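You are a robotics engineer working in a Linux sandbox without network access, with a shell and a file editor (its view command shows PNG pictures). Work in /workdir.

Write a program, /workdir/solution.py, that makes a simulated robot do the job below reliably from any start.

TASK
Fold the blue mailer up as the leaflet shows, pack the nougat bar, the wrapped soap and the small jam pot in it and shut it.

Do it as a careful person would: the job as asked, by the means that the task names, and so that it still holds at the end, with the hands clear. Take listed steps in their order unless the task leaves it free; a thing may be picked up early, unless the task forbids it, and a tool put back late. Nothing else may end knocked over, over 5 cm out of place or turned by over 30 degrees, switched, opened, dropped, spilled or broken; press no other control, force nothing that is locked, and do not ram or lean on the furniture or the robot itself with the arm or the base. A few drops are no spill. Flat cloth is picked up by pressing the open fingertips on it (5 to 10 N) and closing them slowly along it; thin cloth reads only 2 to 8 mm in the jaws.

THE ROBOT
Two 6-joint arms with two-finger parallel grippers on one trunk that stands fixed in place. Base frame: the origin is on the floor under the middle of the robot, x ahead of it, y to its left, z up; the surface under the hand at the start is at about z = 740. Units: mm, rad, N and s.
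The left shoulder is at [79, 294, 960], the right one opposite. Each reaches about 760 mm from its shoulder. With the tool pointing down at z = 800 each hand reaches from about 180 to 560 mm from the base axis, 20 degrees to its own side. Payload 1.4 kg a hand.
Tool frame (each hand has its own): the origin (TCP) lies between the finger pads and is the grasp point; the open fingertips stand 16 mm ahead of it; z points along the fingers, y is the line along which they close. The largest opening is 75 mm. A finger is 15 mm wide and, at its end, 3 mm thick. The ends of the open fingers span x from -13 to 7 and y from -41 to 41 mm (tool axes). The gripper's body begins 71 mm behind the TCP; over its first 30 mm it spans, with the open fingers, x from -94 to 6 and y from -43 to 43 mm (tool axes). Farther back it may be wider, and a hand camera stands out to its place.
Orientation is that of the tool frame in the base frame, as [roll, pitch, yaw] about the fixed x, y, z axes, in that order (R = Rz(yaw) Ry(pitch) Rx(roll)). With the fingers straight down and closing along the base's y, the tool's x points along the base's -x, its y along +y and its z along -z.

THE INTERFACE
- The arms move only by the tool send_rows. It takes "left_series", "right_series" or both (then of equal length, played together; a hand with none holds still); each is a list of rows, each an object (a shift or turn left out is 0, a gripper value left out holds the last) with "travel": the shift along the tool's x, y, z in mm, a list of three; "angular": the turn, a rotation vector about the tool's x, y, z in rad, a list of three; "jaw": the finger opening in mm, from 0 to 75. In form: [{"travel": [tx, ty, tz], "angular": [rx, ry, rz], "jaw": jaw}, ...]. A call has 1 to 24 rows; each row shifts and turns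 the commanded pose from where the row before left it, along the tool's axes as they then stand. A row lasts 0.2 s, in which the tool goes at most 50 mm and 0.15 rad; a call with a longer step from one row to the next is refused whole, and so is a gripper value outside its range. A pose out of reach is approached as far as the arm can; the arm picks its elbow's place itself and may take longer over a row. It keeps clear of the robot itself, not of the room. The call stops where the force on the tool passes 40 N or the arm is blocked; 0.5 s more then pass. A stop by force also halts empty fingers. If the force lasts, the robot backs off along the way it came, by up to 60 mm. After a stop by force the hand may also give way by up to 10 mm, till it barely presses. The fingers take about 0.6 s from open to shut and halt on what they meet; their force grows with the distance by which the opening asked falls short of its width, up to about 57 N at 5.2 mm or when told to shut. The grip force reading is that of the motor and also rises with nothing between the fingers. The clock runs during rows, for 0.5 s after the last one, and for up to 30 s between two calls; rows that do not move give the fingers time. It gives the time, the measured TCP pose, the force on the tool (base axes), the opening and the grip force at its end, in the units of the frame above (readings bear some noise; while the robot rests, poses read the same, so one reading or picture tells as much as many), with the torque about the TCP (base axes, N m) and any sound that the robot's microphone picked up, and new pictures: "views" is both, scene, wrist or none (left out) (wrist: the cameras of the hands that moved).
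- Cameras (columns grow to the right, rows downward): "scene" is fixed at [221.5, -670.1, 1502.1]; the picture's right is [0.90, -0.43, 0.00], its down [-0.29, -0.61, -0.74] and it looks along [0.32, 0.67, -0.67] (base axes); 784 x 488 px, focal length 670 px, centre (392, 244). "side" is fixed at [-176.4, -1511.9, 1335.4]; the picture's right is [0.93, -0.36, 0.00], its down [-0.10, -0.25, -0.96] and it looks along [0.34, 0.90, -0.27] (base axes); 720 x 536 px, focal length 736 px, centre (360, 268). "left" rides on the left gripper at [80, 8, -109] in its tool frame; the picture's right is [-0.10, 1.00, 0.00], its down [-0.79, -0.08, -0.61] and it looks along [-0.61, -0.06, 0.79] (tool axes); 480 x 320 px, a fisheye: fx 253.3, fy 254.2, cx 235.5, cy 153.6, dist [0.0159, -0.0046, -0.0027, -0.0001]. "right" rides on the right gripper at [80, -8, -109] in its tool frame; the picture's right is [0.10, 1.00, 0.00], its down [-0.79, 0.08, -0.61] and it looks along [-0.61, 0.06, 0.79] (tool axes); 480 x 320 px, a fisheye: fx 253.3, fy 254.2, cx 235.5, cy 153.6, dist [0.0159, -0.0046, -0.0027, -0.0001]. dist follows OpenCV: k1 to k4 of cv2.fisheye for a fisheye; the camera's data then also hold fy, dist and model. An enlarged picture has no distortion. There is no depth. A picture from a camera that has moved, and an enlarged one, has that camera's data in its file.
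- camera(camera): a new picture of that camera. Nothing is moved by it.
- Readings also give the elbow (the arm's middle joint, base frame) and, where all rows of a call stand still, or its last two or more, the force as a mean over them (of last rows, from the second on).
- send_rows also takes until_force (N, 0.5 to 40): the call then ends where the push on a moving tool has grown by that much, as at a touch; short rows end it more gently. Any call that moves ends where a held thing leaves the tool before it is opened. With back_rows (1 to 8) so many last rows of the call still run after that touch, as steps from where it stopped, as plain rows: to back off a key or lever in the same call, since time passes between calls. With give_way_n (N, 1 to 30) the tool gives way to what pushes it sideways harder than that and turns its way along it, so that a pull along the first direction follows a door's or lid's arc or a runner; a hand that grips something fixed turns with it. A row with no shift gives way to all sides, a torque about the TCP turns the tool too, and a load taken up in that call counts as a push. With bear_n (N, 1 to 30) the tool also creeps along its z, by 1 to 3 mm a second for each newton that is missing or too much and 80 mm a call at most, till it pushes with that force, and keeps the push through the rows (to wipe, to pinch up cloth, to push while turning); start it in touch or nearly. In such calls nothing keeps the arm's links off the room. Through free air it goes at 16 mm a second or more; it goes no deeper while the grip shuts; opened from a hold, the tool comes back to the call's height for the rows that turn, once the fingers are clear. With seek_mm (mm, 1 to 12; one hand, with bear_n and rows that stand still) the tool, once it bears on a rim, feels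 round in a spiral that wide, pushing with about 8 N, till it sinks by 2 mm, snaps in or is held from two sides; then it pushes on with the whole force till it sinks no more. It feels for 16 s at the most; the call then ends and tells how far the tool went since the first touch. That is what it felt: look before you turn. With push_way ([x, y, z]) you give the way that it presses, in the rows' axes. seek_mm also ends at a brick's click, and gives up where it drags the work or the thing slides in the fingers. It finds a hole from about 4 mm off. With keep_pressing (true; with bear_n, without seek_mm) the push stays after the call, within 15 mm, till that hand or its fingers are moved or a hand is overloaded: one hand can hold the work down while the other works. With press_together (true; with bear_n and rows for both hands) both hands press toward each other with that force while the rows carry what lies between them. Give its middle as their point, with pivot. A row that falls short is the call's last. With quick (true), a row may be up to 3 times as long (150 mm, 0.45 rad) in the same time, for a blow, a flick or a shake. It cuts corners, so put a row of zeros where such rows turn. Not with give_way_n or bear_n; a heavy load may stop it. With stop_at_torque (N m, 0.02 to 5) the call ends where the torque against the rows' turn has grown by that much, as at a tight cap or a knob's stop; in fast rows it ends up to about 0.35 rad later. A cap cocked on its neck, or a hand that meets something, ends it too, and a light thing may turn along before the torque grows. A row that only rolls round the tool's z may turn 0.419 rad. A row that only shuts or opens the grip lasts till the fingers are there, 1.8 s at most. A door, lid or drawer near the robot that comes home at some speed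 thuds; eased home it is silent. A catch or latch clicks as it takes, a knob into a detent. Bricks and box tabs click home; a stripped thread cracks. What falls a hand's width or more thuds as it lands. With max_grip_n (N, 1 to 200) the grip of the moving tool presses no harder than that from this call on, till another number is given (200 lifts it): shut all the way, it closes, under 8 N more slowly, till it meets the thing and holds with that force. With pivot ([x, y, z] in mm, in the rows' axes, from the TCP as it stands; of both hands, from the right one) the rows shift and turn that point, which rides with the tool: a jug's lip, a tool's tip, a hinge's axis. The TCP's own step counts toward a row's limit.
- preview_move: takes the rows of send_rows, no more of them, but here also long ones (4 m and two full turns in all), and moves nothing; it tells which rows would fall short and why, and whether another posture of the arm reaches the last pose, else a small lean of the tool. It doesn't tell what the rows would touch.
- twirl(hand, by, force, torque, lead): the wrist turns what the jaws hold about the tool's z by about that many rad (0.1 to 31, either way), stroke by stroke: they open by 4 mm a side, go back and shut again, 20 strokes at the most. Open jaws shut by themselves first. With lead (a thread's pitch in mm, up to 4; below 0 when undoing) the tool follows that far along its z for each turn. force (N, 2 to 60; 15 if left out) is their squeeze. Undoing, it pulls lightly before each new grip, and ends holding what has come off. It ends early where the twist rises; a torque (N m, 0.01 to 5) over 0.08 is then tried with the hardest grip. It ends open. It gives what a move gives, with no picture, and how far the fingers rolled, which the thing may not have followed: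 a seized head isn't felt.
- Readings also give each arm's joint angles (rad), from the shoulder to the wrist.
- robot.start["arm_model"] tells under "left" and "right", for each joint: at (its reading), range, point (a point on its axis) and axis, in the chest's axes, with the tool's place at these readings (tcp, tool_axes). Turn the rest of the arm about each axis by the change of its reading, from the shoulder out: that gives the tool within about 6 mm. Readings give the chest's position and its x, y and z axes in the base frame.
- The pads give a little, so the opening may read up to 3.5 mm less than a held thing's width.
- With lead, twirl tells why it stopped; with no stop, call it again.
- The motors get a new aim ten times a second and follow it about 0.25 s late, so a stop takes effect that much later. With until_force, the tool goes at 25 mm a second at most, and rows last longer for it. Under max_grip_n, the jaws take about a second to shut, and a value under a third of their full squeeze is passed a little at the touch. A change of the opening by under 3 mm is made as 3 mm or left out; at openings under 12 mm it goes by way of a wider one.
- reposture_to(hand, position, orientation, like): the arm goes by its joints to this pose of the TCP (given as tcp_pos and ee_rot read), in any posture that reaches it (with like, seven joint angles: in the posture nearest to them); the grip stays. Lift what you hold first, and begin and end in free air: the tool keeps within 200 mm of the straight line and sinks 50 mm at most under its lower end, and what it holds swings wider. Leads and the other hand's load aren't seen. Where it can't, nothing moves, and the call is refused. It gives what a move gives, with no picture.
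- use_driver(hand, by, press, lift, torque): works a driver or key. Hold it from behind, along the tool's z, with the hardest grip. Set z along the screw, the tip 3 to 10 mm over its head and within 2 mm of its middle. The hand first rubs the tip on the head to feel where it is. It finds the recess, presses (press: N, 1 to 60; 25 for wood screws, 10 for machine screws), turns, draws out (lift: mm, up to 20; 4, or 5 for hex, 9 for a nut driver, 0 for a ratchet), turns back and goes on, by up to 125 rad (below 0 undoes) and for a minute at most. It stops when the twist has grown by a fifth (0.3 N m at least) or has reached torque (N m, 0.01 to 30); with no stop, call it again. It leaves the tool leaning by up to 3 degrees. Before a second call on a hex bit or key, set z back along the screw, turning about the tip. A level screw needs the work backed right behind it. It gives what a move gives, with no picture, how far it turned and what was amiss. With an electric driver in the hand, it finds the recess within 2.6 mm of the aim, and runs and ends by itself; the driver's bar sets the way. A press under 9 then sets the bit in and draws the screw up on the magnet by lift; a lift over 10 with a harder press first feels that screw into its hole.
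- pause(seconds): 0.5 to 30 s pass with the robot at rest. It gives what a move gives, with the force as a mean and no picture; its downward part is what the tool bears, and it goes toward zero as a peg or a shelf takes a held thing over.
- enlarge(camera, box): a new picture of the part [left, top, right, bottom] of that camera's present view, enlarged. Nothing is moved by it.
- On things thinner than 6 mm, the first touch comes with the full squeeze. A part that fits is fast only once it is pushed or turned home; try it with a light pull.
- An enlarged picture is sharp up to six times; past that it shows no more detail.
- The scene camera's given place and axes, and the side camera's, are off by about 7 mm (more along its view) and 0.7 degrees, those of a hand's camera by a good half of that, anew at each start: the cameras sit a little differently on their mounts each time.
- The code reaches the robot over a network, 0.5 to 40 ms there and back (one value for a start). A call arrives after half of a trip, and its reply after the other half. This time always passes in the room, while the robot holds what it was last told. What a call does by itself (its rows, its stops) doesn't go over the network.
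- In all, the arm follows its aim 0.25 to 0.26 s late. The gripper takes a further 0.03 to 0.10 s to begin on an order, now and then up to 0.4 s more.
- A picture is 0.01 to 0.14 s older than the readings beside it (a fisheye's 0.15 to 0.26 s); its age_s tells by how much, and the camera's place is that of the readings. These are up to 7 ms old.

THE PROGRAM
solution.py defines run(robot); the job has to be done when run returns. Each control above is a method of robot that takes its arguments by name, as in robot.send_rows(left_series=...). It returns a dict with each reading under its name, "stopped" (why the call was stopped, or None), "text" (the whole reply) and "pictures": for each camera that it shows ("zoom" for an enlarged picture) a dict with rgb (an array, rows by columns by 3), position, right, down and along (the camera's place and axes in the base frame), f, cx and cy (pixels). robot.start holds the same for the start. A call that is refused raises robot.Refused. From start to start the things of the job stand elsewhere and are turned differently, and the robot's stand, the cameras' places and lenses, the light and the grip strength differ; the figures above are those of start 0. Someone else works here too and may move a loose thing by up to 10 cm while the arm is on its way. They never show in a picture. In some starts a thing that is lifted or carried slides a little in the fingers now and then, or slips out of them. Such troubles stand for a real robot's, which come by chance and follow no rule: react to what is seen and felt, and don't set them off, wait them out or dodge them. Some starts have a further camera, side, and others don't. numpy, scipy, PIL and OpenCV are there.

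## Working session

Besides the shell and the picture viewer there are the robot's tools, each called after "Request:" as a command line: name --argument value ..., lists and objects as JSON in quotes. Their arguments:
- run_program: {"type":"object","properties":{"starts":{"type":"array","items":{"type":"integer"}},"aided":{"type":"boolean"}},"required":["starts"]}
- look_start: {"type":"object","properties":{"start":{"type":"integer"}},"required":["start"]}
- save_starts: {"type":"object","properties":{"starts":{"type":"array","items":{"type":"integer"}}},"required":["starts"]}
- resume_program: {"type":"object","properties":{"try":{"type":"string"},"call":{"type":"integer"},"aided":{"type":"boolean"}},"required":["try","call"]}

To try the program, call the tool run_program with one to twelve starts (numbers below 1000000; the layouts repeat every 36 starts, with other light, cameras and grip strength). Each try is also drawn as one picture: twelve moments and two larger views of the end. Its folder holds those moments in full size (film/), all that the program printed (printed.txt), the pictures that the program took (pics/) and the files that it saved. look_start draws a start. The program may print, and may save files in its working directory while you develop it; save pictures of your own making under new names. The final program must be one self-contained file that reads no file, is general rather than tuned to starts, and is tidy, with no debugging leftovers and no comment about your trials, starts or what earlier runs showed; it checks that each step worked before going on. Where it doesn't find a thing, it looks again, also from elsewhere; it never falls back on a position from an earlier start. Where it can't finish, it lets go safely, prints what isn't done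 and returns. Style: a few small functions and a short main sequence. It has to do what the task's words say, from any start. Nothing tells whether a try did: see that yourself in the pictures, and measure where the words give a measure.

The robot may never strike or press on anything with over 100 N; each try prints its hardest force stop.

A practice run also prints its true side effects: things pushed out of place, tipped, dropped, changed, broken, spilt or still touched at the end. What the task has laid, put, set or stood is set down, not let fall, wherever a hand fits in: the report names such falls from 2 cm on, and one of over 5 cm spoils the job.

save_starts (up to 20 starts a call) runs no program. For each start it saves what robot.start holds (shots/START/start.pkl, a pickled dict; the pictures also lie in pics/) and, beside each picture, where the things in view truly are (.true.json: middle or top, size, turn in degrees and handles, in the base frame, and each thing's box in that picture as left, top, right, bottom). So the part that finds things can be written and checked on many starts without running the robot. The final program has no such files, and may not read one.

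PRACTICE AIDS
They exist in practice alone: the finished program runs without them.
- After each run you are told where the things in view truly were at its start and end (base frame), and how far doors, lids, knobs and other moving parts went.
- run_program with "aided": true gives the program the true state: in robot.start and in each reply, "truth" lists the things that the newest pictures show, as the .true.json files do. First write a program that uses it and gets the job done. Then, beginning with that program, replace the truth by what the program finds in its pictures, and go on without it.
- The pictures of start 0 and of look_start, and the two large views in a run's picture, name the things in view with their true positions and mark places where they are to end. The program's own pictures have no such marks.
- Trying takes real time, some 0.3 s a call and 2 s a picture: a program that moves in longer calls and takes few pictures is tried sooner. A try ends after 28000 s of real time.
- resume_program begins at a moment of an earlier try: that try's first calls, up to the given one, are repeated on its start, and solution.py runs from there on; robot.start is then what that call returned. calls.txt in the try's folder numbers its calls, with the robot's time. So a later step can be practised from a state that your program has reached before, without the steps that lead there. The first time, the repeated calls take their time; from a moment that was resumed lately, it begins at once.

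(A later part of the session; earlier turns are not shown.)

Request:
run_program --starts '[406,407,408,409,410,411,412,413,414,415,416,417]'

```text
start 406: the program ran to its end; ended at 646 s after 382 calls; force stops 0; side effects: gift mailer on the floor; gift soap on the floor; picture: runs/121_start406/film.png
truly, at the start (base frame, mm): blue mailer middle [474.0, -308.0, 741.0], turned -117.0 degrees; nougat bar middle [711.0, -30.0, 748.0], turned 100.0 degrees; blue mailer inside top [478.0, -310.0, 743.0], turned -117.0 degrees; wrapped soap middle [497.0, 14.0, 750.0], turned 66.0 degrees; small jam pot middle [417.0, -14.0, 755.0], turned -51.0 degrees; blue mailer front wall middle [397.0, -269.0, 741.0], turned to 0.0 degrees (shut 90.0, open 0.0); blue mailer right front ear middle [346.0, -373.0, 741.0], turned to -0.0 degrees (shut 90.0, open 0.0); blue mailer left front ear middle [449.0, -167.0, 741.0], turned to -0.0 degrees (shut 90.0, open 0.0); blue mailer right outer wall middle [418.0, -419.0, 741.0], turned to -0.0 degrees (shut 90.0, open 0.0); blue mailer right wall top middle [403.0, -449.0, 741.0], turned to 0.0 degrees (shut 90.0, open 0.0); blue mailer left outer wall middle [530.0, -198.0, 741.0], turned to -0.0 degrees (shut 90.0, open 0.0); blue mailer right inner wall middle [388.0, -479.0, 741.0], turned to 0.0 degrees (shut 90.0, open 0.0); blue mailer left wall top middle [545.0, -168.0, 741.0], turned to 0.0 degrees (shut 90.0, open 0.0); blue mailer back wall middle [552.0, -348.0, 741.0], turned to -0.0 degrees (shut 90.0, open 0.0); blue mailer right back ear middle [499.0, -450.0, 741.0], turned to 0.0 degrees (shut 90.0, open 0.0); blue mailer left inner wall middle [560.0, -138.0, 741.0], turned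 to 0.0 degrees (shut 90.0, open 0.0)
truly, at the end (base frame, mm): blue mailer middle [321.0, -501.0, 95.0], turned 45.0 degrees; nougat bar middle [390.0, -455.0, 22.0], turned 15.0 degrees; wrapped soap middle [573.0, -795.0, 10.0], turned -107.0 degrees; small jam pot middle [373.0, -496.0, 32.0], turned 137.0 degrees
truly, parts that move: blue mailer front wall turns from 90 (shut) to 0 (open) degrees: 0 at the start, 0 to 138.7 on the way, 89.4 at the end; blue mailer right front ear turns from 90 (shut) to 0 (open) degrees: -0 at the start, -3.2 to 172 on the way, 90 at the end; blue mailer left front ear turns from 90 (shut) to 0 (open) degrees: -0 at the start, -3.1 to 166.1 on the way, 89.5 at the end; blue mailer right outer wall turns from 90 (shut) to 0 (open) degrees: -0 at the start, -1.4 to 90.4 on the way, 89.6 at the end; blue mailer right wall top turns from 90 (shut) to 0 (open) degrees: 0 at the start, 0 to 98.8 on the way, 81.1 at the end; blue mailer left outer wall turns from 90 (shut) to 0 (open) degrees: -0 at the start, -5.1 to 90.4 on the way, 89.6 at the end; blue mailer right inner wall turns from 90 (shut) to 0 (open) degrees: 0 at the start, 0 to 109.4 on the way, 98.2 at the end; blue mailer left wall top turns from 90 (shut) to 0 (open) degrees: 0 at the start, -1.1 to 80.4 on the way, 80.3 at the end
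Stopped: the lid does not stay down. Not done: shutting the lid

start 407: the program ran to its end; ended at 562 s after 337 calls; force stops 0; side effects: none; picture: runs/121_start407/film.png
truly, at the start (base frame, mm): blue mailer middle [442.0, -174.0, 741.0], turned -101.0 degrees; nougat bar middle [494.0, 120.0, 748.0], turned 67.0 degrees; blue mailer inside top [446.0, -175.0, 743.0], turned -101.0 degrees; wrapped soap middle [675.0, 66.0, 750.0], turned 96.0 degrees; small jam pot middle [560.0, 26.0, 755.0], turned -177.0 degrees; blue mailer front wall middle [357.0, -158.0, 741.0], turned to 0.0 degrees (shut 90.0, open 0.0); blue mailer right front ear middle [336.0, -272.0, 741.0], turned to -0.0 degrees (shut 90.0, open 0.0); blue mailer left front ear middle [379.0, -46.0, 741.0], turned to -0.0 degrees (shut 90.0, open 0.0); blue mailer right outer wall middle [419.0, -296.0, 741.0], turned to -0.0 degrees (shut 90.0, open 0.0); blue mailer left outer wall middle [465.0, -53.0, 741.0], turned to -0.0 degrees (shut 90.0, open 0.0); blue mailer right wall top middle [413.0, -330.0, 741.0], turned to 0.0 degrees (shut 90.0, open 0.0); blue mailer back wall middle [528.0, -191.0, 741.0], turned to -0.0 degrees (shut 90.0, open 0.0); blue mailer left wall top middle [471.0, -19.0, 741.0], turned to 0.0 degrees (shut 90.0, open 0.0); blue mailer right inner wall middle [406.0, -362.0, 741.0], turned to 0.0 degrees (shut 90.0, open 0.0); blue mailer right back ear middle [505.0, -303.0, 741.0], turned to 0.0 degrees (shut 90.0, open 0.0); blue mailer left back ear middle [547.0, -77.0, 741.0], turned to 0.0 degrees (shut 90.0, open 0.0)
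truly, at the end (base frame, mm): blue mailer middle [398.0, -86.0, 741.0], turned -90.0 degrees; nougat bar middle [403.0, -86.0, 751.0], turned 0.0 degrees; blue mailer inside top [402.0, -86.0, 743.0], turned -90.0 degrees; wrapped soap middle [405.0, -41.0, 753.0], turned 0.0 degrees; small jam pot middle [398.0, -130.0, 758.0], turned -149.0 degrees; blue mailer right wall top middle [398.0, -176.0, 803.0], turned to 81.4 degrees (shut 90.0, open 0.0); blue mailer right front ear middle [366.0, -176.0, 771.0], turned to 89.5 degrees (shut 90.0, open 0.0); blue mailer right outer wall middle [398.0, -180.0, 772.0], turned to 89.6 degrees (shut 90.0, open 0.0); blue mailer right inner wall middle [398.0, -172.0, 774.0], turned to 97.8 degrees (shut 90.0, open 0.0); blue mailer right lid wing middle [398.0, -167.0, 778.0], turned to 93.0 degrees (shut 90.0, open 0.0); blue mailer right back ear middle [429.0, -176.0, 770.0], turned to 89.5 degrees (shut 90.0, open 0.0); blue mailer lid middle [398.0, -86.0, 800.0], turned to 91.2 degrees (shut 90.0, open 0.0); blue mailer front wall middle [341.0, -86.0, 772.0], turned to 89.1 degrees (shut 90.0, open 0.0); blue mailer tuck flap middle [344.0, -86.0, 771.0], turned to 88.4 degrees (shut 90.0, open 0.0); blue mailer back wall middle [454.0, -86.0, 772.0], turned to 91.3 degrees (shut 90.0, open 0.0); blue mailer left wall top middle [398.0, 4.0, 803.0], turned to 79.3 degrees (shut 90.0, open 0.0)
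truly, parts that move: blue mailer front wall turns from 90 (shut) to 0 (open) degrees: 0 at the start, 0 to 137.9 on the way, 89.1 at the end; blue mailer right front ear turns from 90 (shut) to 0 (open) degrees: -0 at the start, -2.4 to 172 on the way, 89.5 at the end; blue mailer left front ear turns from 90 (shut) to 0 (open) degrees: -0 at the start, -2.4 to 166.6 on the way, 89.5 at the end; blue mailer right outer wall turns from 90 (shut) to 0 (open) degrees: -0 at the start, -1.2 to 90.4 on the way, 89.6 at the end; blue mailer left outer wall turns from 90 (shut) to 0 (open) degrees: -0 at the start, -6.3 to 90.4 on the way, 89.6 at the end; blue mailer right wall top turns from 90 (shut) to 0 (open) degrees: 0 at the start, 0 to 97.7 on the way, 81.4 at the end; blue mailer back wall turns from 90 (shut) to 0 (open) degrees: -0 at the start, -0 to 92.4 on the way, 91.3 at the end; blue mailer left wall top turns from 90 (shut) to 0 (open) degrees: 0 at the start, -1.6 to 80.1 on the way, 79.3 at the end
The mailer is folded, packed and shut.

start 408: the program ran to its end; ended at 554 s after 336 calls; force stops 0; side effects: none; picture: runs/121_start408/film.png
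truly, at the start (base frame, mm): blue mailer middle [382.0, -133.0, 741.0], turned -85.0 degrees; nougat bar middle [709.0, 197.0, 748.0], turned -157.0 degrees; blue mailer inside top [386.0, -132.0, 743.0], turned -85.0 degrees; wrapped soap middle [549.0, 117.0, 750.0], turned 129.0 degrees; small jam pot middle [385.0, 209.0, 755.0], turned 110.0 degrees; blue mailer front wall middle [296.0, -141.0, 741.0], turned to -0.0 degrees (shut 90.0, open 0.0); blue mailer left front ear middle [286.0, -26.0, 741.0], turned to -0.0 degrees (shut 90.0, open 0.0); blue mailer left inner wall middle [365.0, 58.0, 741.0], turned to 0.0 degrees (shut 90.0, open 0.0); blue mailer right front ear middle [308.0, -255.0, 741.0], turned to -0.0 degrees (shut 90.0, open 0.0); blue mailer left outer wall middle [371.0, -9.0, 741.0], turned to -0.0 degrees (shut 90.0, open 0.0); blue mailer left wall top middle [368.0, 25.0, 741.0], turned to 0.0 degrees (shut 90.0, open 0.0); blue mailer right outer wall middle [394.0, -256.0, 741.0], turned to -0.0 degrees (shut 90.0, open 0.0); blue mailer back wall middle [469.0, -124.0, 741.0], turned to -0.0 degrees (shut 90.0, open 0.0); blue mailer right wall top middle [397.0, -290.0, 741.0], turned to 0.0 degrees (shut 90.0, open 0.0); blue mailer left back ear middle [457.0, -10.0, 741.0], turned to 0.0 degrees (shut 90.0, open 0.0); blue mailer right back ear middle [478.0, -239.0, 741.0], turned to 0.0 degrees (shut 90.0, open 0.0)
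truly, at the end (base frame, mm): blue mailer middle [400.0, -85.0, 741.0], turned -89.0 degrees; nougat bar middle [404.0, -85.0, 751.0], turned -180.0 degrees; blue mailer inside top [404.0, -85.0, 743.0], turned -89.0 degrees; wrapped soap middle [402.0, -40.0, 753.0], turned -179.0 degrees; small jam pot middle [396.0, -134.0, 758.0], turned 127.0 degrees; blue mailer right wall top middle [401.0, -175.0, 803.0], turned to 81.4 degrees (shut 90.0, open 0.0); blue mailer right front ear middle [369.0, -175.0, 771.0], turned to 89.5 degrees (shut 90.0, open 0.0); blue mailer right outer wall middle [401.0, -178.0, 772.0], turned to 89.6 degrees (shut 90.0, open 0.0); blue mailer right inner wall middle [401.0, -171.0, 774.0], turned to 97.9 degrees (shut 90.0, open 0.0); blue mailer right lid wing middle [402.0, -166.0, 778.0], turned to 92.4 degrees (shut 90.0, open 0.0); blue mailer right back ear middle [432.0, -174.0, 770.0], turned to 89.5 degrees (shut 90.0, open 0.0); blue mailer lid middle [400.0, -85.0, 800.0], turned to 91.2 degrees (shut 90.0, open 0.0); blue mailer front wall middle [343.0, -86.0, 772.0], turned to 89.2 degrees (shut 90.0, open 0.0); blue mailer tuck flap middle [346.0, -86.0, 771.0], turned to 88.4 degrees (shut 90.0, open 0.0); blue mailer back wall middle [456.0, -84.0, 772.0], turned to 91.2 degrees (shut 90.0, open 0.0); blue mailer left wall top middle [398.0, 5.0, 803.0], turned to 80.4 degrees (shut 90.0, open 0.0)
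truly, parts that move: blue mailer front wall turns from 90 (shut) to 0 (open) degrees: -0 at the start, -0 to 138.5 on the way, 89.2 at the end; blue mailer left front ear turns from 90 (shut) to 0 (open) degrees: -0 at the start, -3 to 165.3 on the way, 89.5 at the end; blue mailer left inner wall turns from 90 (shut) to 0 (open) degrees: 0 at the start, -0.5 to 121.9 on the way, 98.9 at the end; blue mailer right front ear turns from 90 (shut) to 0 (open) degrees: -0 at the start, -3 to 172 on the way, 89.5 at the end; blue mailer left outer wall turns from 90 (shut) to 0 (open) degrees: -0 at the start, -5.8 to 90.5 on the way, 89.6 at the end; blue mailer left wall top turns from 90 (shut) to 0 (open) degrees: 0 at the start, -1.1 to 80.6 on the way, 80.4 at the end; blue mailer right outer wall turns from 90 (shut) to 0 (open) degrees: -0 at the start, -1.3 to 90.4 on the way, 89.6 at the end; blue mailer back wall turns from 90 (shut) to 0 (open) degrees: -0 at the start, -1.5 to 92.4 on the way, 91.2 at the end
The mailer is folded, packed and shut.

start 409: the program ran to its end; ended at 516 s after 309 calls; force stops 0; side effects: none; picture: runs/121_start409/film.png
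truly, at the start (base frame, mm): blue mailer middle [434.0, -195.0, 741.0], turned -101.0 degrees; nougat bar middle [609.0, 118.0, 748.0], turned 167.0 degrees; blue mailer inside top [438.0, -196.0, 743.0], turned -101.0 degrees; wrapped soap middle [506.0, 79.0, 750.0], turned -102.0 degrees; small jam pot middle [393.0, 58.0, 755.0], turned 103.0 degrees; blue mailer front wall middle [349.0, -179.0, 741.0], turned to -0.0 degrees (shut 90.0, open 0.0); blue mailer left front ear middle [371.0, -66.0, 741.0], turned to -0.0 degrees (shut 90.0, open 0.0); blue mailer left inner wall middle [470.0, -7.0, 741.0], turned to 0.0 degrees (shut 90.0, open 0.0); blue mailer left wall top middle [463.0, -40.0, 741.0], turned to 0.0 degrees (shut 90.0, open 0.0); blue mailer right front ear middle [328.0, -292.0, 741.0], turned to -0.0 degrees (shut 90.0, open 0.0); blue mailer left outer wall middle [457.0, -73.0, 741.0], turned to -0.0 degrees (shut 90.0, open 0.0); blue mailer right outer wall middle [411.0, -317.0, 741.0], turned to -0.0 degrees (shut 90.0, open 0.0); blue mailer right wall top middle [405.0, -350.0, 741.0], turned to 0.0 degrees (shut 90.0, open 0.0); blue mailer back wall middle [520.0, -211.0, 741.0], turned to -0.0 degrees (shut 90.0, open 0.0); blue mailer right inner wall middle [398.0, -383.0, 741.0], turned to 0.0 degrees (shut 90.0, open 0.0); blue mailer left back ear middle [539.0, -98.0, 741.0], turned to 0.0 degrees (shut 90.0, open 0.0)
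truly, at the end (base frame, mm): blue mailer middle [390.0, -84.0, 741.0], turned -89.0 degrees; nougat bar middle [395.0, -83.0, 751.0], turned -179.0 degrees; blue mailer inside top [394.0, -84.0, 743.0], turned -89.0 degrees; wrapped soap middle [402.0, -40.0, 753.0], turned -2.0 degrees; small jam pot middle [385.0, -132.0, 758.0], turned 140.0 degrees; blue mailer right wall top middle [392.0, -174.0, 803.0], turned to 80.6 degrees (shut 90.0, open 0.0); blue mailer right front ear middle [360.0, -175.0, 771.0], turned to 89.5 degrees (shut 90.0, open 0.0); blue mailer right outer wall middle [392.0, -177.0, 772.0], turned to 89.6 degrees (shut 90.0, open 0.0); blue mailer right inner wall middle [392.0, -170.0, 774.0], turned to 98.6 degrees (shut 90.0, open 0.0); blue mailer right lid wing middle [393.0, -164.0, 778.0], turned to 94.0 degrees (shut 90.0, open 0.0); blue mailer right back ear middle [423.0, -173.0, 770.0], turned to 89.5 degrees (shut 90.0, open 0.0); blue mailer lid middle [391.0, -84.0, 800.0], turned to 91.2 degrees (shut 90.0, open 0.0); blue mailer front wall middle [334.0, -85.0, 772.0], turned to 89.2 degrees (shut 90.0, open 0.0); blue mailer tuck flap middle [337.0, -85.0, 771.0], turned to 88.4 degrees (shut 90.0, open 0.0); blue mailer back wall middle [446.0, -83.0, 772.0], turned to 91.2 degrees (shut 90.0, open 0.0); blue mailer left wall top middle [389.0, 6.0, 803.0], turned to 80.3 degrees (shut 90.0, open 0.0)
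truly, parts that move: blue mailer front wall turns from 90 (shut) to 0 (open) degrees: -0 at the start, -2.3 to 138 on the way, 89.2 at the end; blue mailer left front ear turns from 90 (shut) to 0 (open) degrees: -0 at the start, -2.5 to 167.8 on the way, 89.5 at the end; blue mailer left inner wall turns from 90 (shut) to 0 (open) degrees: 0 at the start, -0.1 to 119.2 on the way, 98.9 at the end; blue mailer left wall top turns from 90 (shut) to 0 (open) degrees: 0 at the start, -0.5 to 81.1 on the way, 80.3 at the end; blue mailer right front ear turns from 90 (shut) to 0 (open) degrees: -0 at the start, -2.5 to 172 on the way, 89.5 at the end; blue mailer left outer wall turns from 90 (shut) to 0 (open) degrees: -0 at the start, -3.7 to 90.4 on the way, 89.6 at the end; blue mailer right outer wall turns from 90 (shut) to 0 (open) degrees: -0 at the start, -1.3 to 90.4 on the way, 89.6 at the end; blue mailer right wall top turns from 90 (shut) to 0 (open) degrees: 0 at the start, 0 to 99.1 on the way, 80.6 at the end
The mailer is folded, packed and shut.

start 410: the program ran to its end; ended at 512 s after 308 calls; force stops 0; side effects: none; picture: runs/121_start410/film.png
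truly, at the start (base frame, mm): blue mailer middle [340.0, -12.0, 741.0], turned -85.0 degrees; nougat bar middle [656.0, 179.0, 748.0], turned 156.0 degrees; blue mailer inside top [344.0, -12.0, 743.0], turned -85.0 degrees; wrapped soap middle [426.0, 208.0, 750.0], turned -96.0 degrees; small jam pot middle [551.0, 200.0, 755.0], turned -74.0 degrees; blue mailer left inner wall middle [324.0, 178.0, 741.0], turned to 0.0 degrees (shut 90.0, open 0.0); blue mailer left wall top middle [327.0, 145.0, 741.0], turned to 0.0 degrees (shut 90.0, open 0.0); blue mailer left outer wall middle [330.0, 111.0, 741.0], turned to -0.0 degrees (shut 90.0, open 0.0); blue mailer front wall middle [253.0, -19.0, 741.0], turned to 0.0 degrees (shut 90.0, open 0.0); blue mailer left back ear middle [416.0, 109.0, 741.0], turned to 0.0 degrees (shut 90.0, open 0.0); blue mailer right front ear middle [264.0, -134.0, 741.0], turned to -0.0 degrees (shut 90.0, open 0.0); blue mailer left front ear middle [245.0, 95.0, 741.0], turned to -0.0 degrees (shut 90.0, open 0.0); blue mailer right outer wall middle [350.0, -136.0, 741.0], turned to -0.0 degrees (shut 90.0, open 0.0); blue mailer back wall middle [427.0, -5.0, 741.0], turned to -0.0 degrees (shut 90.0, open 0.0); blue mailer right wall top middle [353.0, -170.0, 741.0], turned to 0.0 degrees (shut 90.0, open 0.0); blue mailer left lid wing middle [504.0, 106.0, 741.0], turned to 0.0 degrees (shut 90.0, open 0.0)
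truly, at the end (base frame, mm): blue mailer middle [395.0, -88.0, 741.0], turned -92.0 degrees; nougat bar middle [398.0, -87.0, 751.0], turned 178.0 degrees; blue mailer inside top [399.0, -88.0, 743.0], turned -92.0 degrees; wrapped soap middle [403.0, -42.0, 753.0], turned -4.0 degrees; small jam pot middle [392.0, -136.0, 758.0], turned -65.0 degrees; blue mailer right wall top middle [392.0, -178.0, 803.0], turned to 82.3 degrees (shut 90.0, open 0.0); blue mailer right front ear middle [360.0, -177.0, 771.0], turned to 89.5 degrees (shut 90.0, open 0.0); blue mailer right outer wall middle [392.0, -182.0, 772.0], turned to 89.6 degrees (shut 90.0, open 0.0); blue mailer right inner wall middle [392.0, -175.0, 773.0], turned to 97.0 degrees (shut 90.0, open 0.0); blue mailer right lid wing middle [393.0, -169.0, 778.0], turned to 92.9 degrees (shut 90.0, open 0.0); blue mailer right back ear middle [423.0, -179.0, 770.0], turned to 89.5 degrees (shut 90.0, open 0.0); blue mailer lid middle [395.0, -88.0, 800.0], turned to 91.2 degrees (shut 90.0, open 0.0); blue mailer front wall middle [338.0, -87.0, 772.0], turned to 89.2 degrees (shut 90.0, open 0.0); blue mailer tuck flap middle [341.0, -87.0, 771.0], turned to 88.4 degrees (shut 90.0, open 0.0); blue mailer back wall middle [451.0, -90.0, 772.0], turned to 91.2 degrees (shut 90.0, open 0.0); blue mailer left wall top middle [397.0, 2.0, 803.0], turned to 79.6 degrees (shut 90.0, open 0.0)
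truly, parts that move: blue mailer left inner wall turns from 90 (shut) to 0 (open) degrees: 0 at the start, -0.4 to 120.7 on the way, 99.6 at the end; blue mailer left wall top turns from 90 (shut) to 0 (open) degrees: 0 at the start, -0.9 to 79.8 on the way, 79.6 at the end; blue mailer left outer wall turns from 90 (shut) to 0 (open) degrees: -0 at the start, -5.2 to 90.4 on the way, 89.6 at the end; blue mailer front wall turns from 90 (shut) to 0 (open) degrees: 0 at the start, 0 to 138.4 on the way, 89.2 at the end; blue mailer left back ear turns from 90 (shut) to 0 (open) degrees: 0 at the start, -1.9 to 172 on the way, 89.5 at the end; blue mailer right front ear turns from 90 (shut) to 0 (open) degrees: -0 at the start, -2.9 to 172 on the way, 89.5 at the end; blue mailer left front ear turns from 90 (shut) to 0 (open) degrees: -0 at the start, -2.9 to 166.5 on the way, 89.5 at the end; blue mailer right outer wall turns from 90 (shut) to 0 (open) degrees: -0 at the start, -1.1 to 90.4 on the way, 89.6 at the end
The mailer is folded, packed and shut.

start 411: the program ran to its end; ended at 533 s after 322 calls; force stops 0; side effects: none; picture: runs/121_start411/film.png
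truly, at the start (base frame, mm): blue mailer middle [395.0, -182.0, 741.0], turned -105.0 degrees; nougat bar middle [430.0, 151.0, 748.0], turned -146.0 degrees; blue mailer inside top [399.0, -183.0, 743.0], turned -105.0 degrees; wrapped soap middle [596.0, 156.0, 750.0], turned 19.0 degrees; small jam pot middle [519.0, 116.0, 755.0], turned -74.0 degrees; blue mailer front wall middle [312.0, -159.0, 741.0], turned to 0.0 degrees (shut 90.0, open 0.0); blue mailer left front ear middle [343.0, -48.0, 741.0], turned to -0.0 degrees (shut 90.0, open 0.0); blue mailer right front ear middle [282.0, -270.0, 741.0], turned to -0.0 degrees (shut 90.0, open 0.0); blue mailer left inner wall middle [445.0, 3.0, 741.0], turned to 0.0 degrees (shut 90.0, open 0.0); blue mailer left wall top middle [437.0, -29.0, 741.0], turned to 0.0 degrees (shut 90.0, open 0.0); blue mailer right outer wall middle [363.0, -301.0, 741.0], turned to -0.0 degrees (shut 90.0, open 0.0); blue mailer left outer wall middle [428.0, -62.0, 741.0], turned to -0.0 degrees (shut 90.0, open 0.0); blue mailer right wall top middle [354.0, -334.0, 741.0], turned to 0.0 degrees (shut 90.0, open 0.0); blue mailer back wall middle [479.0, -204.0, 741.0], turned to -0.0 degrees (shut 90.0, open 0.0); blue mailer right inner wall middle [345.0, -366.0, 741.0], turned to 0.0 degrees (shut 90.0, open 0.0); blue mailer right back ear middle [448.0, -315.0, 741.0], turned to 0.0 degrees (shut 90.0, open 0.0)
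truly, at the end (base frame, mm): blue mailer middle [387.0, -92.0, 741.0], turned -90.0 degrees; nougat bar middle [390.0, -94.0, 751.0], turned 179.0 degrees; blue mailer inside top [391.0, -92.0, 743.0], turned -90.0 degrees; wrapped soap middle [393.0, -51.0, 753.0], turned 0.0 degrees; small jam pot middle [380.0, -134.0, 758.0], turned -55.0 degrees; blue mailer right wall top middle [387.0, -182.0, 803.0], turned to 81.5 degrees (shut 90.0, open 0.0); blue mailer right front ear middle [355.0, -182.0, 771.0], turned to 89.5 degrees (shut 90.0, open 0.0); blue mailer right outer wall middle [387.0, -186.0, 772.0], turned to 89.6 degrees (shut 90.0, open 0.0); blue mailer right inner wall middle [387.0, -179.0, 774.0], turned to 97.7 degrees (shut 90.0, open 0.0); blue mailer right lid wing middle [387.0, -173.0, 778.0], turned to 92.6 degrees (shut 90.0, open 0.0); blue mailer right back ear middle [418.0, -183.0, 770.0], turned to 89.5 degrees (shut 90.0, open 0.0); blue mailer lid middle [388.0, -92.0, 800.0], turned to 91.2 degrees (shut 90.0, open 0.0); blue mailer front wall middle [330.0, -92.0, 772.0], turned to 89.2 degrees (shut 90.0, open 0.0); blue mailer tuck flap middle [333.0, -92.0, 771.0], turned to 88.4 degrees (shut 90.0, open 0.0); blue mailer back wall middle [443.0, -93.0, 772.0], turned to 91.2 degrees (shut 90.0, open 0.0); blue mailer left wall top middle [388.0, -2.0, 803.0], turned to 80.8 degrees (shut 90.0, open 0.0)
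truly, parts that move: blue mailer front wall turns from 90 (shut) to 0 (open) degrees: 0 at the start, 0 to 138.2 on the way, 89.2 at the end; blue mailer left front ear turns from 90 (shut) to 0 (open) degrees: -0 at the start, -2.9 to 165.5 on the way, 89.5 at the end; blue mailer right front ear turns from 90 (shut) to 0 (open) degrees: -0 at the start, -3 to 172 on the way, 89.5 at the end; blue mailer left inner wall turns from 90 (shut) to 0 (open) degrees: 0 at the start, 0 to 119 on the way, 98.5 at the end; blue mailer left wall top turns from 90 (shut) to 0 (open) degrees: 0 at the start, -0.3 to 80.9 on the way, 80.8 at the end; blue mailer right outer wall turns from 90 (shut) to 0 (open) degrees: -0 at the start, -1.5 to 90.4 on the way, 89.6 at the end; blue mailer left outer wall turns from 90 (shut) to 0 (open) degrees: -0 at the start, -4.4 to 90.4 on the way, 89.6 at the end; blue mailer right wall top turns from 90 (shut) to 0 (open) degrees: 0 at the start, 0 to 97.8 on the way, 81.5 at the end
The mailer is folded, packed and shut.

start 412: the program ran to its end; ended at 515 s after 312 calls; force stops 0; side effects: none; picture: runs/121_start412/film.png
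truly, at the start (base frame, mm): blue mailer middle [425.0, -99.0, 741.0], turned -119.0 degrees; nougat bar middle [448.0, 190.0, 748.0], turned 6.0 degrees; blue mailer inside top [428.0, -101.0, 743.0], turned -119.0 degrees; wrapped soap middle [566.0, 181.0, 750.0], turned -170.0 degrees; small jam pot middle [300.0, 142.0, 755.0], turned -18.0 degrees; blue mailer right front ear middle [294.0, -158.0, 741.0], turned to -0.0 degrees (shut 90.0, open 0.0); blue mailer front wall middle [349.0, -57.0, 741.0], turned to 0.0 degrees (shut 90.0, open 0.0); blue mailer right outer wall middle [364.0, -208.0, 741.0], turned to -0.0 degrees (shut 90.0, open 0.0); blue mailer right wall top middle [348.0, -237.0, 741.0], turned to 0.0 degrees (shut 90.0, open 0.0); blue mailer right inner wall middle [332.0, -266.0, 741.0], turned to 0.0 degrees (shut 90.0, open 0.0); blue mailer left front ear middle [406.0, 43.0, 741.0], turned to -0.0 degrees (shut 90.0, open 0.0); blue mailer right back ear middle [444.0, -241.0, 741.0], turned to 0.0 degrees (shut 90.0, open 0.0); blue mailer back wall middle [501.0, -141.0, 741.0], turned to -0.0 degrees (shut 90.0, open 0.0); blue mailer left inner wall middle [518.0, 68.0, 741.0], turned to 0.0 degrees (shut 90.0, open 0.0); blue mailer left wall top middle [501.0, 39.0, 741.0], turned to 0.0 degrees (shut 90.0, open 0.0); blue mailer left outer wall middle [485.0, 9.0, 741.0], turned to -0.0 degrees (shut 90.0, open 0.0)
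truly, at the end (base frame, mm): blue mailer middle [406.0, -88.0, 741.0], turned -92.0 degrees; nougat bar middle [407.0, -89.0, 751.0], turned -3.0 degrees; blue mailer inside top [410.0, -88.0, 743.0], turned -92.0 degrees; wrapped soap middle [409.0, -44.0, 753.0], turned 177.0 degrees; small jam pot middle [396.0, -138.0, 758.0], turned 42.0 degrees; blue mailer right wall top middle [402.0, -178.0, 803.0], turned to 81.8 degrees (shut 90.0, open 0.0); blue mailer right front ear middle [370.0, -177.0, 771.0], turned to 89.5 degrees (shut 90.0, open 0.0); blue mailer right outer wall middle [402.0, -182.0, 772.0], turned to 89.6 degrees (shut 90.0, open 0.0); blue mailer right inner wall middle [402.0, -175.0, 773.0], turned to 97.5 degrees (shut 90.0, open 0.0); blue mailer right lid wing middle [403.0, -169.0, 778.0], turned to 92.6 degrees (shut 90.0, open 0.0); blue mailer right back ear middle [433.0, -180.0, 770.0], turned to 89.5 degrees (shut 90.0, open 0.0); blue mailer lid middle [406.0, -88.0, 800.0], turned to 91.2 degrees (shut 90.0, open 0.0); blue mailer front wall middle [349.0, -86.0, 772.0], turned to 89.1 degrees (shut 90.0, open 0.0); blue mailer tuck flap middle [352.0, -86.0, 771.0], turned to 88.4 degrees (shut 90.0, open 0.0); blue mailer back wall middle [462.0, -91.0, 772.0], turned to 91.2 degrees (shut 90.0, open 0.0); blue mailer left wall top middle [409.0, 2.0, 803.0], turned to 79.4 degrees (shut 90.0, open 0.0)
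truly, parts that move: blue mailer right front ear turns from 90 (shut) to 0 (open) degrees: -0 at the start, -3.1 to 172 on the way, 89.5 at the end; blue mailer front wall turns from 90 (shut) to 0 (open) degrees: 0 at the start, 0 to 138.6 on the way, 89.1 at the end; blue mailer right outer wall turns from 90 (shut) to 0 (open) degrees: -0 at the start, -1.4 to 90.4 on the way, 89.6 at the end; blue mailer right wall top turns from 90 (shut) to 0 (open) degrees: 0 at the start, 0 to 99.3 on the way, 81.8 at the end; blue mailer right inner wall turns from 90 (shut) to 0 (open) degrees: 0 at the start, 0 to 106.8 on the way, 97.5 at the end; blue mailer left front ear turns from 90 (shut) to 0 (open) degrees: -0 at the start, -3.1 to 165.5 on the way, 89.5 at the end; blue mailer right back ear turns from 90 (shut) to 0 (open) degrees: 0 at the start, -1.3 to 172 on the way, 89.5 at the end; blue mailer back wall turns from 90 (shut) to 0 (open) degrees: -0 at the start, -1.7 to 137.4 on the way, 91.2 at the end
The mailer is folded, packed and shut.

start 413: the program ran to its end; ended at 657 s after 395 calls; force stops 1, the hardest at 40 N; side effects: none; picture: runs/121_start413/film.png
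truly, at the start (base frame, mm): blue mailer middle [449.0, -270.0, 741.0], turned -117.0 degrees; nougat bar middle [525.0, 37.0, 748.0], turned 130.0 degrees; blue mailer inside top [452.0, -271.0, 743.0], turned -117.0 degrees; wrapped soap middle [680.0, -16.0, 750.0], turned 54.0 degrees; small jam pot middle [420.0, 53.0, 755.0], turned 148.0 degrees; blue mailer right front ear middle [320.0, -333.0, 741.0], turned to -0.0 degrees (shut 90.0, open 0.0); blue mailer front wall middle [371.0, -230.0, 741.0], turned to 0.0 degrees (shut 90.0, open 0.0); blue mailer right outer wall middle [392.0, -380.0, 741.0], turned to -0.0 degrees (shut 90.0, open 0.0); blue mailer right wall top middle [376.0, -410.0, 741.0], turned to 0.0 degrees (shut 90.0, open 0.0); blue mailer left front ear middle [425.0, -128.0, 741.0], turned to -0.0 degrees (shut 90.0, open 0.0); blue mailer right inner wall middle [361.0, -440.0, 741.0], turned to 0.0 degrees (shut 90.0, open 0.0); blue mailer left outer wall middle [505.0, -159.0, 741.0], turned to -0.0 degrees (shut 90.0, open 0.0); blue mailer right back ear middle [472.0, -411.0, 741.0], turned to 0.0 degrees (shut 90.0, open 0.0); blue mailer back wall middle [526.0, -309.0, 741.0], turned to -0.0 degrees (shut 90.0, open 0.0); blue mailer left wall top middle [521.0, -129.0, 741.0], turned to 0.0 degrees (shut 90.0, open 0.0); blue mailer left back ear middle [577.0, -206.0, 741.0], turned to 0.0 degrees (shut 90.0, open 0.0)
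truly, at the end (base frame, mm): blue mailer middle [397.0, -86.0, 741.0], turned -91.0 degrees; nougat bar middle [397.0, -88.0, 751.0], turned 178.0 degrees; blue mailer inside top [401.0, -87.0, 743.0], turned -91.0 degrees; wrapped soap middle [400.0, -46.0, 753.0], turned -3.0 degrees; small jam pot middle [389.0, -136.0, 758.0], turned -161.0 degrees; blue mailer right wall top middle [395.0, -177.0, 803.0], turned to 81.1 degrees (shut 90.0, open 0.0); blue mailer right front ear middle [363.0, -176.0, 771.0], turned to 89.5 degrees (shut 90.0, open 0.0); blue mailer right outer wall middle [394.0, -180.0, 772.0], turned to 89.6 degrees (shut 90.0, open 0.0); blue mailer right inner wall middle [395.0, -173.0, 774.0], turned to 98.1 degrees (shut 90.0, open 0.0); blue mailer right lid wing middle [395.0, -167.0, 778.0], turned to 92.7 degrees (shut 90.0, open 0.0); blue mailer right back ear middle [425.0, -177.0, 770.0], turned to 89.5 degrees (shut 90.0, open 0.0); blue mailer lid middle [397.0, -86.0, 800.0], turned to 91.2 degrees (shut 90.0, open 0.0); blue mailer front wall middle [340.0, -85.0, 772.0], turned to 89.1 degrees (shut 90.0, open 0.0); blue mailer tuck flap middle [343.0, -85.0, 771.0], turned to 88.4 degrees (shut 90.0, open 0.0); blue mailer back wall middle [452.0, -88.0, 772.0], turned to 91.3 degrees (shut 90.0, open 0.0); blue mailer left wall top middle [399.0, 4.0, 803.0], turned to 80.4 degrees (shut 90.0, open 0.0)
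truly, parts that move: blue mailer right front ear turns from 90 (shut) to 0 (open) degrees: -0 at the start, -2.6 to 172 on the way, 89.5 at the end; blue mailer front wall turns from 90 (shut) to 0 (open) degrees: 0 at the start, 0 to 138 on the way, 89.1 at the end; blue mailer right outer wall turns from 90 (shut) to 0 (open) degrees: -0 at the start, -1.2 to 90.4 on the way, 89.6 at the end; blue mailer right wall top turns from 90 (shut) to 0 (open) degrees: 0 at the start, 0 to 99 on the way, 81.1 at the end; blue mailer left front ear turns from 90 (shut) to 0 (open) degrees: -0 at the start, -2.6 to 166.3 on the way, 89.5 at the end; blue mailer right inner wall turns from 90 (shut) to 0 (open) degrees: 0 at the start, 0 to 109.5 on the way, 98.1 at the end; blue mailer left outer wall turns from 90 (shut) to 0 (open) degrees: -0 at the start, -6 to 90.4 on the way, 89.6 at the end; blue mailer right back ear turns from 90 (shut) to 0 (open) degrees: 0 at the start, -1.2 to 172 on the way, 89.5 at the end
The mailer is folded, packed and shut.

start 414: the program ran to its end; ended at 508 s after 308 calls; force stops 0; side effects: none; picture: runs/121_start414/film.png
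truly, at the start (base frame, mm): blue mailer middle [336.0, -187.0, 741.0], turned -70.0 degrees; nougat bar middle [547.0, 151.0, 748.0], turned 19.0 degrees; blue mailer inside top [340.0, -186.0, 743.0], turned -70.0 degrees; wrapped soap middle [360.0, 107.0, 750.0], turned 169.0 degrees; small jam pot middle [275.0, 160.0, 755.0], turned -59.0 degrees; blue mailer left outer wall middle [293.0, -71.0, 741.0], turned to -0.0 degrees (shut 90.0, open 0.0); blue mailer left wall top middle [282.0, -39.0, 741.0], turned to 0.0 degrees (shut 90.0, open 0.0); blue mailer left back ear middle [377.0, -50.0, 741.0], turned to 0.0 degrees (shut 90.0, open 0.0); blue mailer left front ear middle [216.0, -109.0, 741.0], turned to -0.0 degrees (shut 90.0, open 0.0); blue mailer front wall middle [255.0, -217.0, 741.0], turned to 0.0 degrees (shut 90.0, open 0.0); blue mailer back wall middle [418.0, -157.0, 741.0], turned to -0.0 degrees (shut 90.0, open 0.0); blue mailer left inner wall middle [270.0, -8.0, 741.0], turned to 0.0 degrees (shut 90.0, open 0.0); blue mailer left lid wing middle [463.0, -29.0, 741.0], turned to 0.0 degrees (shut 90.0, open 0.0); blue mailer lid middle [498.0, -128.0, 741.0], turned to -0.0 degrees (shut 90.0, open 0.0); blue mailer right outer wall middle [379.0, -303.0, 741.0], turned to -0.0 degrees (shut 90.0, open 0.0); blue mailer right back ear middle [456.0, -265.0, 741.0], turned to 0.0 degrees (shut 90.0, open 0.0)
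truly, at the end (base frame, mm): blue mailer middle [400.0, -97.0, 741.0], turned -89.0 degrees; nougat bar middle [399.0, -99.0, 751.0], turned 0.0 degrees; blue mailer inside top [404.0, -97.0, 743.0], turned -89.0 degrees; wrapped soap middle [402.0, -55.0, 753.0], turned -179.0 degrees; small jam pot middle [395.0, -145.0, 758.0], turned 5.0 degrees; blue mailer right wall top middle [402.0, -187.0, 803.0], turned to 82.0 degrees (shut 90.0, open 0.0); blue mailer right front ear middle [370.0, -188.0, 771.0], turned to 89.5 degrees (shut 90.0, open 0.0); blue mailer right outer wall middle [402.0, -190.0, 772.0], turned to 89.6 degrees (shut 90.0, open 0.0); blue mailer right inner wall middle [402.0, -183.0, 773.0], turned to 97.3 degrees (shut 90.0, open 0.0); blue mailer right lid wing middle [402.0, -178.0, 778.0], turned to 93.5 degrees (shut 90.0, open 0.0); blue mailer right back ear middle [433.0, -186.0, 770.0], turned to 89.5 degrees (shut 90.0, open 0.0); blue mailer front wall middle [343.0, -98.0, 772.0], turned to 89.1 degrees (shut 90.0, open 0.0); blue mailer lid middle [400.0, -97.0, 800.0], turned to 91.2 degrees (shut 90.0, open 0.0); blue mailer tuck flap middle [346.0, -98.0, 771.0], turned to 88.4 degrees (shut 90.0, open 0.0); blue mailer back wall middle [456.0, -96.0, 772.0], turned to 91.3 degrees (shut 90.0, open 0.0); blue mailer left lid wing middle [399.0, -20.0, 778.0], turned to 103.3 degrees (shut 90.0, open 0.0)
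truly, parts that move: blue mailer left outer wall turns from 90 (shut) to 0 (open) degrees: -0 at the start, -3 to 90.4 on the way, 89.6 at the end; blue mailer left wall top turns from 90 (shut) to 0 (open) degrees: 0 at the start, -0.5 to 80.5 on the way, 80.3 at the end; blue mailer left back ear turns from 90 (shut) to 0 (open) degrees: 0 at the start, -2.1 to 171.9 on the way, 89.5 at the end; blue mailer left front ear turns from 90 (shut) to 0 (open) degrees: -0 at the start, -2.3 to 167.3 on the way, 89.5 at the end; blue mailer front wall turns from 90 (shut) to 0 (open) degrees: 0 at the start, 0 to 137.7 on the way, 89.1 at the end; blue mailer back wall turns from 90 (shut) to 0 (open) degrees: -0 at the start, -1.4 to 91.6 on the way, 91.3 at the end; blue mailer left inner wall turns from 90 (shut) to 0 (open) degrees: 0 at the start, -0.1 to 120.6 on the way, 99 at the end; blue mailer left lid wing turns from 90 (shut) to 0 (open) degrees: 0 at the start, 0 to 172 on the way, 103.3 at the end
The mailer is folded, packed and shut.

start 415: the program ran to its end; ended at 543 s after 334 calls; force stops 0; side effects: none; picture: runs/121_start415/film.png
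truly, at the start (base frame, mm): blue mailer middle [381.0, -303.0, 741.0], turned -71.0 degrees; nougat bar middle [452.0, -13.0, 748.0], turned -91.0 degrees; blue mailer inside top [385.0, -301.0, 743.0], turned -71.0 degrees; wrapped soap middle [354.0, 19.0, 750.0], turned -147.0 degrees; small jam pot middle [553.0, 20.0, 755.0], turned 0.0 degrees; blue mailer back wall middle [463.0, -274.0, 741.0], turned to -0.0 degrees (shut 90.0, open 0.0); blue mailer front wall middle [299.0, -331.0, 741.0], turned to 0.0 degrees (shut 90.0, open 0.0); blue mailer left outer wall middle [340.0, -186.0, 741.0], turned to -0.0 degrees (shut 90.0, open 0.0); blue mailer left back ear middle [424.0, -166.0, 741.0], turned to 0.0 degrees (shut 90.0, open 0.0); blue mailer left front ear middle [262.0, -222.0, 741.0], turned to -0.0 degrees (shut 90.0, open 0.0); blue mailer left wall top middle [329.0, -154.0, 741.0], turned to 0.0 degrees (shut 90.0, open 0.0); blue mailer right outer wall middle [422.0, -420.0, 741.0], turned to -0.0 degrees (shut 90.0, open 0.0); blue mailer right back ear middle [500.0, -383.0, 741.0], turned to 0.0 degrees (shut 90.0, open 0.0); blue mailer right front ear middle [338.0, -439.0, 741.0], turned to -0.0 degrees (shut 90.0, open 0.0); blue mailer left inner wall middle [318.0, -122.0, 741.0], turned to 0.0 degrees (shut 90.0, open 0.0); blue mailer lid middle [544.0, -246.0, 741.0], turned to -0.0 degrees (shut 90.0, open 0.0)
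truly, at the end (base frame, mm): blue mailer middle [395.0, -84.0, 741.0], turned -91.0 degrees; nougat bar middle [398.0, -84.0, 751.0], turned -2.0 degrees; blue mailer inside top [399.0, -84.0, 743.0], turned -91.0 degrees; wrapped soap middle [400.0, -40.0, 753.0], turned 178.0 degrees; small jam pot middle [389.0, -127.0, 758.0], turned 28.0 degrees; blue mailer right wall top middle [393.0, -175.0, 803.0], turned to 85.8 degrees (shut 90.0, open 0.0); blue mailer right front ear middle [361.0, -174.0, 771.0], turned to 89.5 degrees (shut 90.0, open 0.0); blue mailer right outer wall middle [393.0, -178.0, 772.0], turned to 89.6 degrees (shut 90.0, open 0.0); blue mailer right inner wall middle [393.0, -171.0, 773.0], turned to 93.5 degrees (shut 90.0, open 0.0); blue mailer right lid wing middle [394.0, -165.0, 778.0], turned to 92.9 degrees (shut 90.0, open 0.0); blue mailer right back ear middle [424.0, -175.0, 770.0], turned to 89.5 degrees (shut 90.0, open 0.0); blue mailer lid middle [395.0, -84.0, 800.0], turned to 91.2 degrees (shut 90.0, open 0.0); blue mailer front wall middle [338.0, -83.0, 772.0], turned to 89.1 degrees (shut 90.0, open 0.0); blue mailer tuck flap middle [341.0, -83.0, 771.0], turned to 88.4 degrees (shut 90.0, open 0.0); blue mailer back wall middle [451.0, -85.0, 772.0], turned to 91.3 degrees (shut 90.0, open 0.0); blue mailer left wall top middle [396.0, 6.0, 803.0], turned to 80.4 degrees (shut 90.0, open 0.0)
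truly, parts that move: blue mailer back wall turns from 90 (shut) to 0 (open) degrees: -0 at the start, -2.9 to 92.2 on the way, 91.3 at the end; blue mailer front wall turns from 90 (shut) to 0 (open) degrees: 0 at the start, 0 to 137.6 on the way, 89.1 at the end; blue mailer left outer wall turns from 90 (shut) to 0 (open) degrees: -0 at the start, -3.4 to 90.4 on the way, 89.6 at the end; blue mailer left back ear turns from 90 (shut) to 0 (open) degrees: 0 at the start, -1.5 to 171.9 on the way, 89.5 at the end; blue mailer left front ear turns from 90 (shut) to 0 (open) degrees: -0 at the start, -2.1 to 164.5 on the way, 89.5 at the end; blue mailer left wall top turns from 90 (shut) to 0 (open) degrees: 0 at the start, -0.1 to 80.5 on the way, 80.4 at the end; blue mailer right outer wall turns from 90 (shut) to 0 (open) degrees: -0 at the start, -1.1 to 90.4 on the way, 89.6 at the end; blue mailer right back ear turns from 90 (shut) to 0 (open) degrees: 0 at the start, -1.3 to 172 on the way, 89.5 at the end
The mailer is folded, packed and shut.

start 416: the program ran to its end; ended at 544 s after 338 calls; force stops 0; side effects: none; picture: runs/121_start416/film.png
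truly, at the start (base frame, mm): blue mailer middle [453.0, -168.0, 741.0], turned -74.0 degrees; nougat bar middle [361.0, 110.0, 748.0], turned 152.0 degrees; blue mailer inside top [457.0, -167.0, 743.0], turned -74.0 degrees; wrapped soap middle [556.0, 84.0, 750.0], turned -143.0 degrees; small jam pot middle [401.0, 185.0, 755.0], turned -101.0 degrees; blue mailer front wall middle [369.0, -192.0, 741.0], turned to 0.0 degrees (shut 90.0, open 0.0); blue mailer left front ear middle [339.0, -81.0, 741.0], turned to -0.0 degrees (shut 90.0, open 0.0); blue mailer left outer wall middle [419.0, -49.0, 741.0], turned to -0.0 degrees (shut 90.0, open 0.0); blue mailer left inner wall middle [401.0, 16.0, 741.0], turned to 0.0 degrees (shut 90.0, open 0.0); blue mailer right front ear middle [401.0, -302.0, 741.0], turned to -0.0 degrees (shut 90.0, open 0.0); blue mailer left wall top middle [410.0, -16.0, 741.0], turned to 0.0 degrees (shut 90.0, open 0.0); blue mailer right outer wall middle [486.0, -288.0, 741.0], turned to -0.0 degrees (shut 90.0, open 0.0); blue mailer back wall middle [537.0, -145.0, 741.0], turned to -0.0 degrees (shut 90.0, open 0.0); blue mailer left back ear middle [504.0, -35.0, 741.0], turned to 0.0 degrees (shut 90.0, open 0.0); blue mailer right wall top middle [495.0, -320.0, 741.0], turned to 0.0 degrees (shut 90.0, open 0.0); blue mailer right back ear middle [566.0, -256.0, 741.0], turned to 0.0 degrees (shut 90.0, open 0.0)
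truly, at the end (base frame, mm): blue mailer middle [400.0, -87.0, 741.0], turned -89.0 degrees; nougat bar middle [405.0, -89.0, 751.0], turned -180.0 degrees; blue mailer inside top [404.0, -87.0, 743.0], turned -89.0 degrees; wrapped soap middle [401.0, -45.0, 753.0], turned 180.0 degrees; small jam pot middle [395.0, -131.0, 758.0], turned -78.0 degrees; blue mailer right wall top middle [402.0, -177.0, 803.0], turned to 83.4 degrees (shut 90.0, open 0.0); blue mailer right front ear middle [370.0, -177.0, 771.0], turned to 89.5 degrees (shut 90.0, open 0.0); blue mailer right outer wall middle [402.0, -180.0, 772.0], turned to 89.6 degrees (shut 90.0, open 0.0); blue mailer right inner wall middle [402.0, -173.0, 773.0], turned to 95.8 degrees (shut 90.0, open 0.0); blue mailer right lid wing middle [402.0, -168.0, 778.0], turned to 91.6 degrees (shut 90.0, open 0.0); blue mailer right back ear middle [433.0, -176.0, 770.0], turned to 89.5 degrees (shut 90.0, open 0.0); blue mailer front wall middle [343.0, -88.0, 772.0], turned to 89.1 degrees (shut 90.0, open 0.0); blue mailer tuck flap middle [346.0, -88.0, 771.0], turned to 88.4 degrees (shut 90.0, open 0.0); blue mailer lid middle [401.0, -87.0, 800.0], turned to 91.2 degrees (shut 90.0, open 0.0); blue mailer back wall middle [456.0, -85.0, 772.0], turned to 91.3 degrees (shut 90.0, open 0.0); blue mailer left wall top middle [398.0, 4.0, 803.0], turned to 82.4 degrees (shut 90.0, open 0.0)
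truly, parts that move: blue mailer front wall turns from 90 (shut) to 0 (open) degrees: 0 at the start, 0 to 138.2 on the way, 89.1 at the end; blue mailer left front ear turns from 90 (shut) to 0 (open) degrees: -0 at the start, -2.7 to 166.1 on the way, 89.5 at the end; blue mailer left outer wall turns from 90 (shut) to 0 (open) degrees: -0 at the start, -2.8 to 90.4 on the way, 89.6 at the end; blue mailer left inner wall turns from 90 (shut) to 0 (open) degrees: 0 at the start, 0 to 119.3 on the way, 96.9 at the end; blue mailer right front ear turns from 90 (shut) to 0 (open) degrees: -0 at the start, -2.8 to 172 on the way, 89.5 at the end; blue mailer left wall top turns from 90 (shut) to 0 (open) degrees: 0 at the start, 0 to 82.5 on the way, 82.4 at the end; blue mailer right outer wall turns from 90 (shut) to 0 (open) degrees: -0 at the start, -1.3 to 90.4 on the way, 89.6 at the end; blue mailer back wall turns from 90 (shut) to 0 (open) degrees: -0 at the start, -4.4 to 92.4 on the way, 91.3 at the end
The mailer is folded, packed and shut.

start 417: the program ran to its end; ended at 552 s after 338 calls; force stops 0; side effects: none; picture: runs/121_start417/film.png
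truly, at the start (base frame, mm): blue mailer middle [482.0, -168.0, 741.0], turned -59.0 degrees; nougat bar middle [624.0, 104.0, 748.0], turned 9.0 degrees; blue mailer inside top [485.0, -166.0, 743.0], turned -59.0 degrees; wrapped soap middle [482.0, 64.0, 750.0], turned -88.0 degrees; small jam pot middle [396.0, 137.0, 755.0], turned -25.0 degrees; blue mailer front wall middle [408.0, -213.0, 741.0], turned to 0.0 degrees (shut 90.0, open 0.0); blue mailer left front ear middle [349.0, -114.0, 741.0], turned to -0.0 degrees (shut 90.0, open 0.0); blue mailer right front ear middle [469.0, -311.0, 741.0], turned to -0.0 degrees (shut 90.0, open 0.0); blue mailer left outer wall middle [417.0, -62.0, 741.0], turned to -0.0 degrees (shut 90.0, open 0.0); blue mailer left wall top middle [400.0, -33.0, 741.0], turned to 0.0 degrees (shut 90.0, open 0.0); blue mailer left inner wall middle [382.0, -5.0, 741.0], turned to 0.0 degrees (shut 90.0, open 0.0); blue mailer right outer wall middle [547.0, -274.0, 741.0], turned to -0.0 degrees (shut 90.0, open 0.0); blue mailer back wall middle [556.0, -122.0, 741.0], turned to -0.0 degrees (shut 90.0, open 0.0); blue mailer left back ear middle [495.0, -25.0, 741.0], turned to 0.0 degrees (shut 90.0, open 0.0); blue mailer right wall top middle [564.0, -303.0, 741.0], turned to 0.0 degrees (shut 90.0, open 0.0); blue mailer right inner wall middle [582.0, -331.0, 741.0], turned to 0.0 degrees (shut 90.0, open 0.0)
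truly, at the end (base frame, mm): blue mailer middle [414.0, -88.0, 741.0], turned -88.0 degrees; nougat bar middle [416.0, -87.0, 751.0], turned 1.0 degrees; blue mailer inside top [418.0, -88.0, 743.0], turned -88.0 degrees; wrapped soap middle [416.0, -42.0, 753.0], turned -1.0 degrees; small jam pot middle [407.0, -137.0, 758.0], turned 0.0 degrees; blue mailer right wall top middle [416.0, -179.0, 803.0], turned to 81.5 degrees (shut 90.0, open 0.0); blue mailer right front ear middle [385.0, -180.0, 771.0], turned to 89.5 degrees (shut 90.0, open 0.0); blue mailer right outer wall middle [417.0, -182.0, 772.0], turned to 89.6 degrees (shut 90.0, open 0.0); blue mailer right inner wall middle [416.0, -175.0, 774.0], turned to 97.7 degrees (shut 90.0, open 0.0); blue mailer right lid wing middle [417.0, -169.0, 778.0], turned to 92.9 degrees (shut 90.0, open 0.0); blue mailer right back ear middle [447.0, -178.0, 770.0], turned to 89.5 degrees (shut 90.0, open 0.0); blue mailer front wall middle [357.0, -90.0, 772.0], turned to 89.1 degrees (shut 90.0, open 0.0); blue mailer tuck flap middle [360.0, -90.0, 771.0], turned to 88.4 degrees (shut 90.0, open 0.0); blue mailer lid middle [414.0, -88.0, 800.0], turned to 91.2 degrees (shut 90.0, open 0.0); blue mailer back wall middle [469.0, -87.0, 772.0], turned to 91.3 degrees (shut 90.0, open 0.0); blue mailer left wall top middle [411.0, 2.0, 803.0], turned to 79.6 degrees (shut 90.0, open 0.0)
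truly, parts that move: blue mailer front wall turns from 90 (shut) to 0 (open) degrees: 0 at the start, 0 to 138.1 on the way, 89.1 at the end; blue mailer left front ear turns from 90 (shut) to 0 (open) degrees: -0 at the start, -2.6 to 168.5 on the way, 89.5 at the end; blue mailer right front ear turns from 90 (shut) to 0 (open) degrees: -0 at the start, -2.8 to 172 on the way, 89.5 at the end; blue mailer left outer wall turns from 90 (shut) to 0 (open) degrees: -0 at the start, -3.5 to 90.4 on the way, 89.6 at the end; blue mailer left wall top turns from 90 (shut) to 0 (open) degrees: 0 at the start, -0.4 to 80.1 on the way, 79.6 at the end; blue mailer left inner wall turns from 90 (shut) to 0 (open) degrees: 0 at the start, -0.1 to 119.3 on the way, 99.6 at the end; blue mailer right outer wall turns from 90 (shut) to 0 (open) degrees: -0 at the start, -1.3 to 90.4 on the way, 89.6 at the end; blue mailer back wall turns from 90 (shut) to 0 (open) degrees: -0 at the start, -2.7 to 92.4 on the way, 91.3 at the end
The mailer is folded, packed and shut.
```

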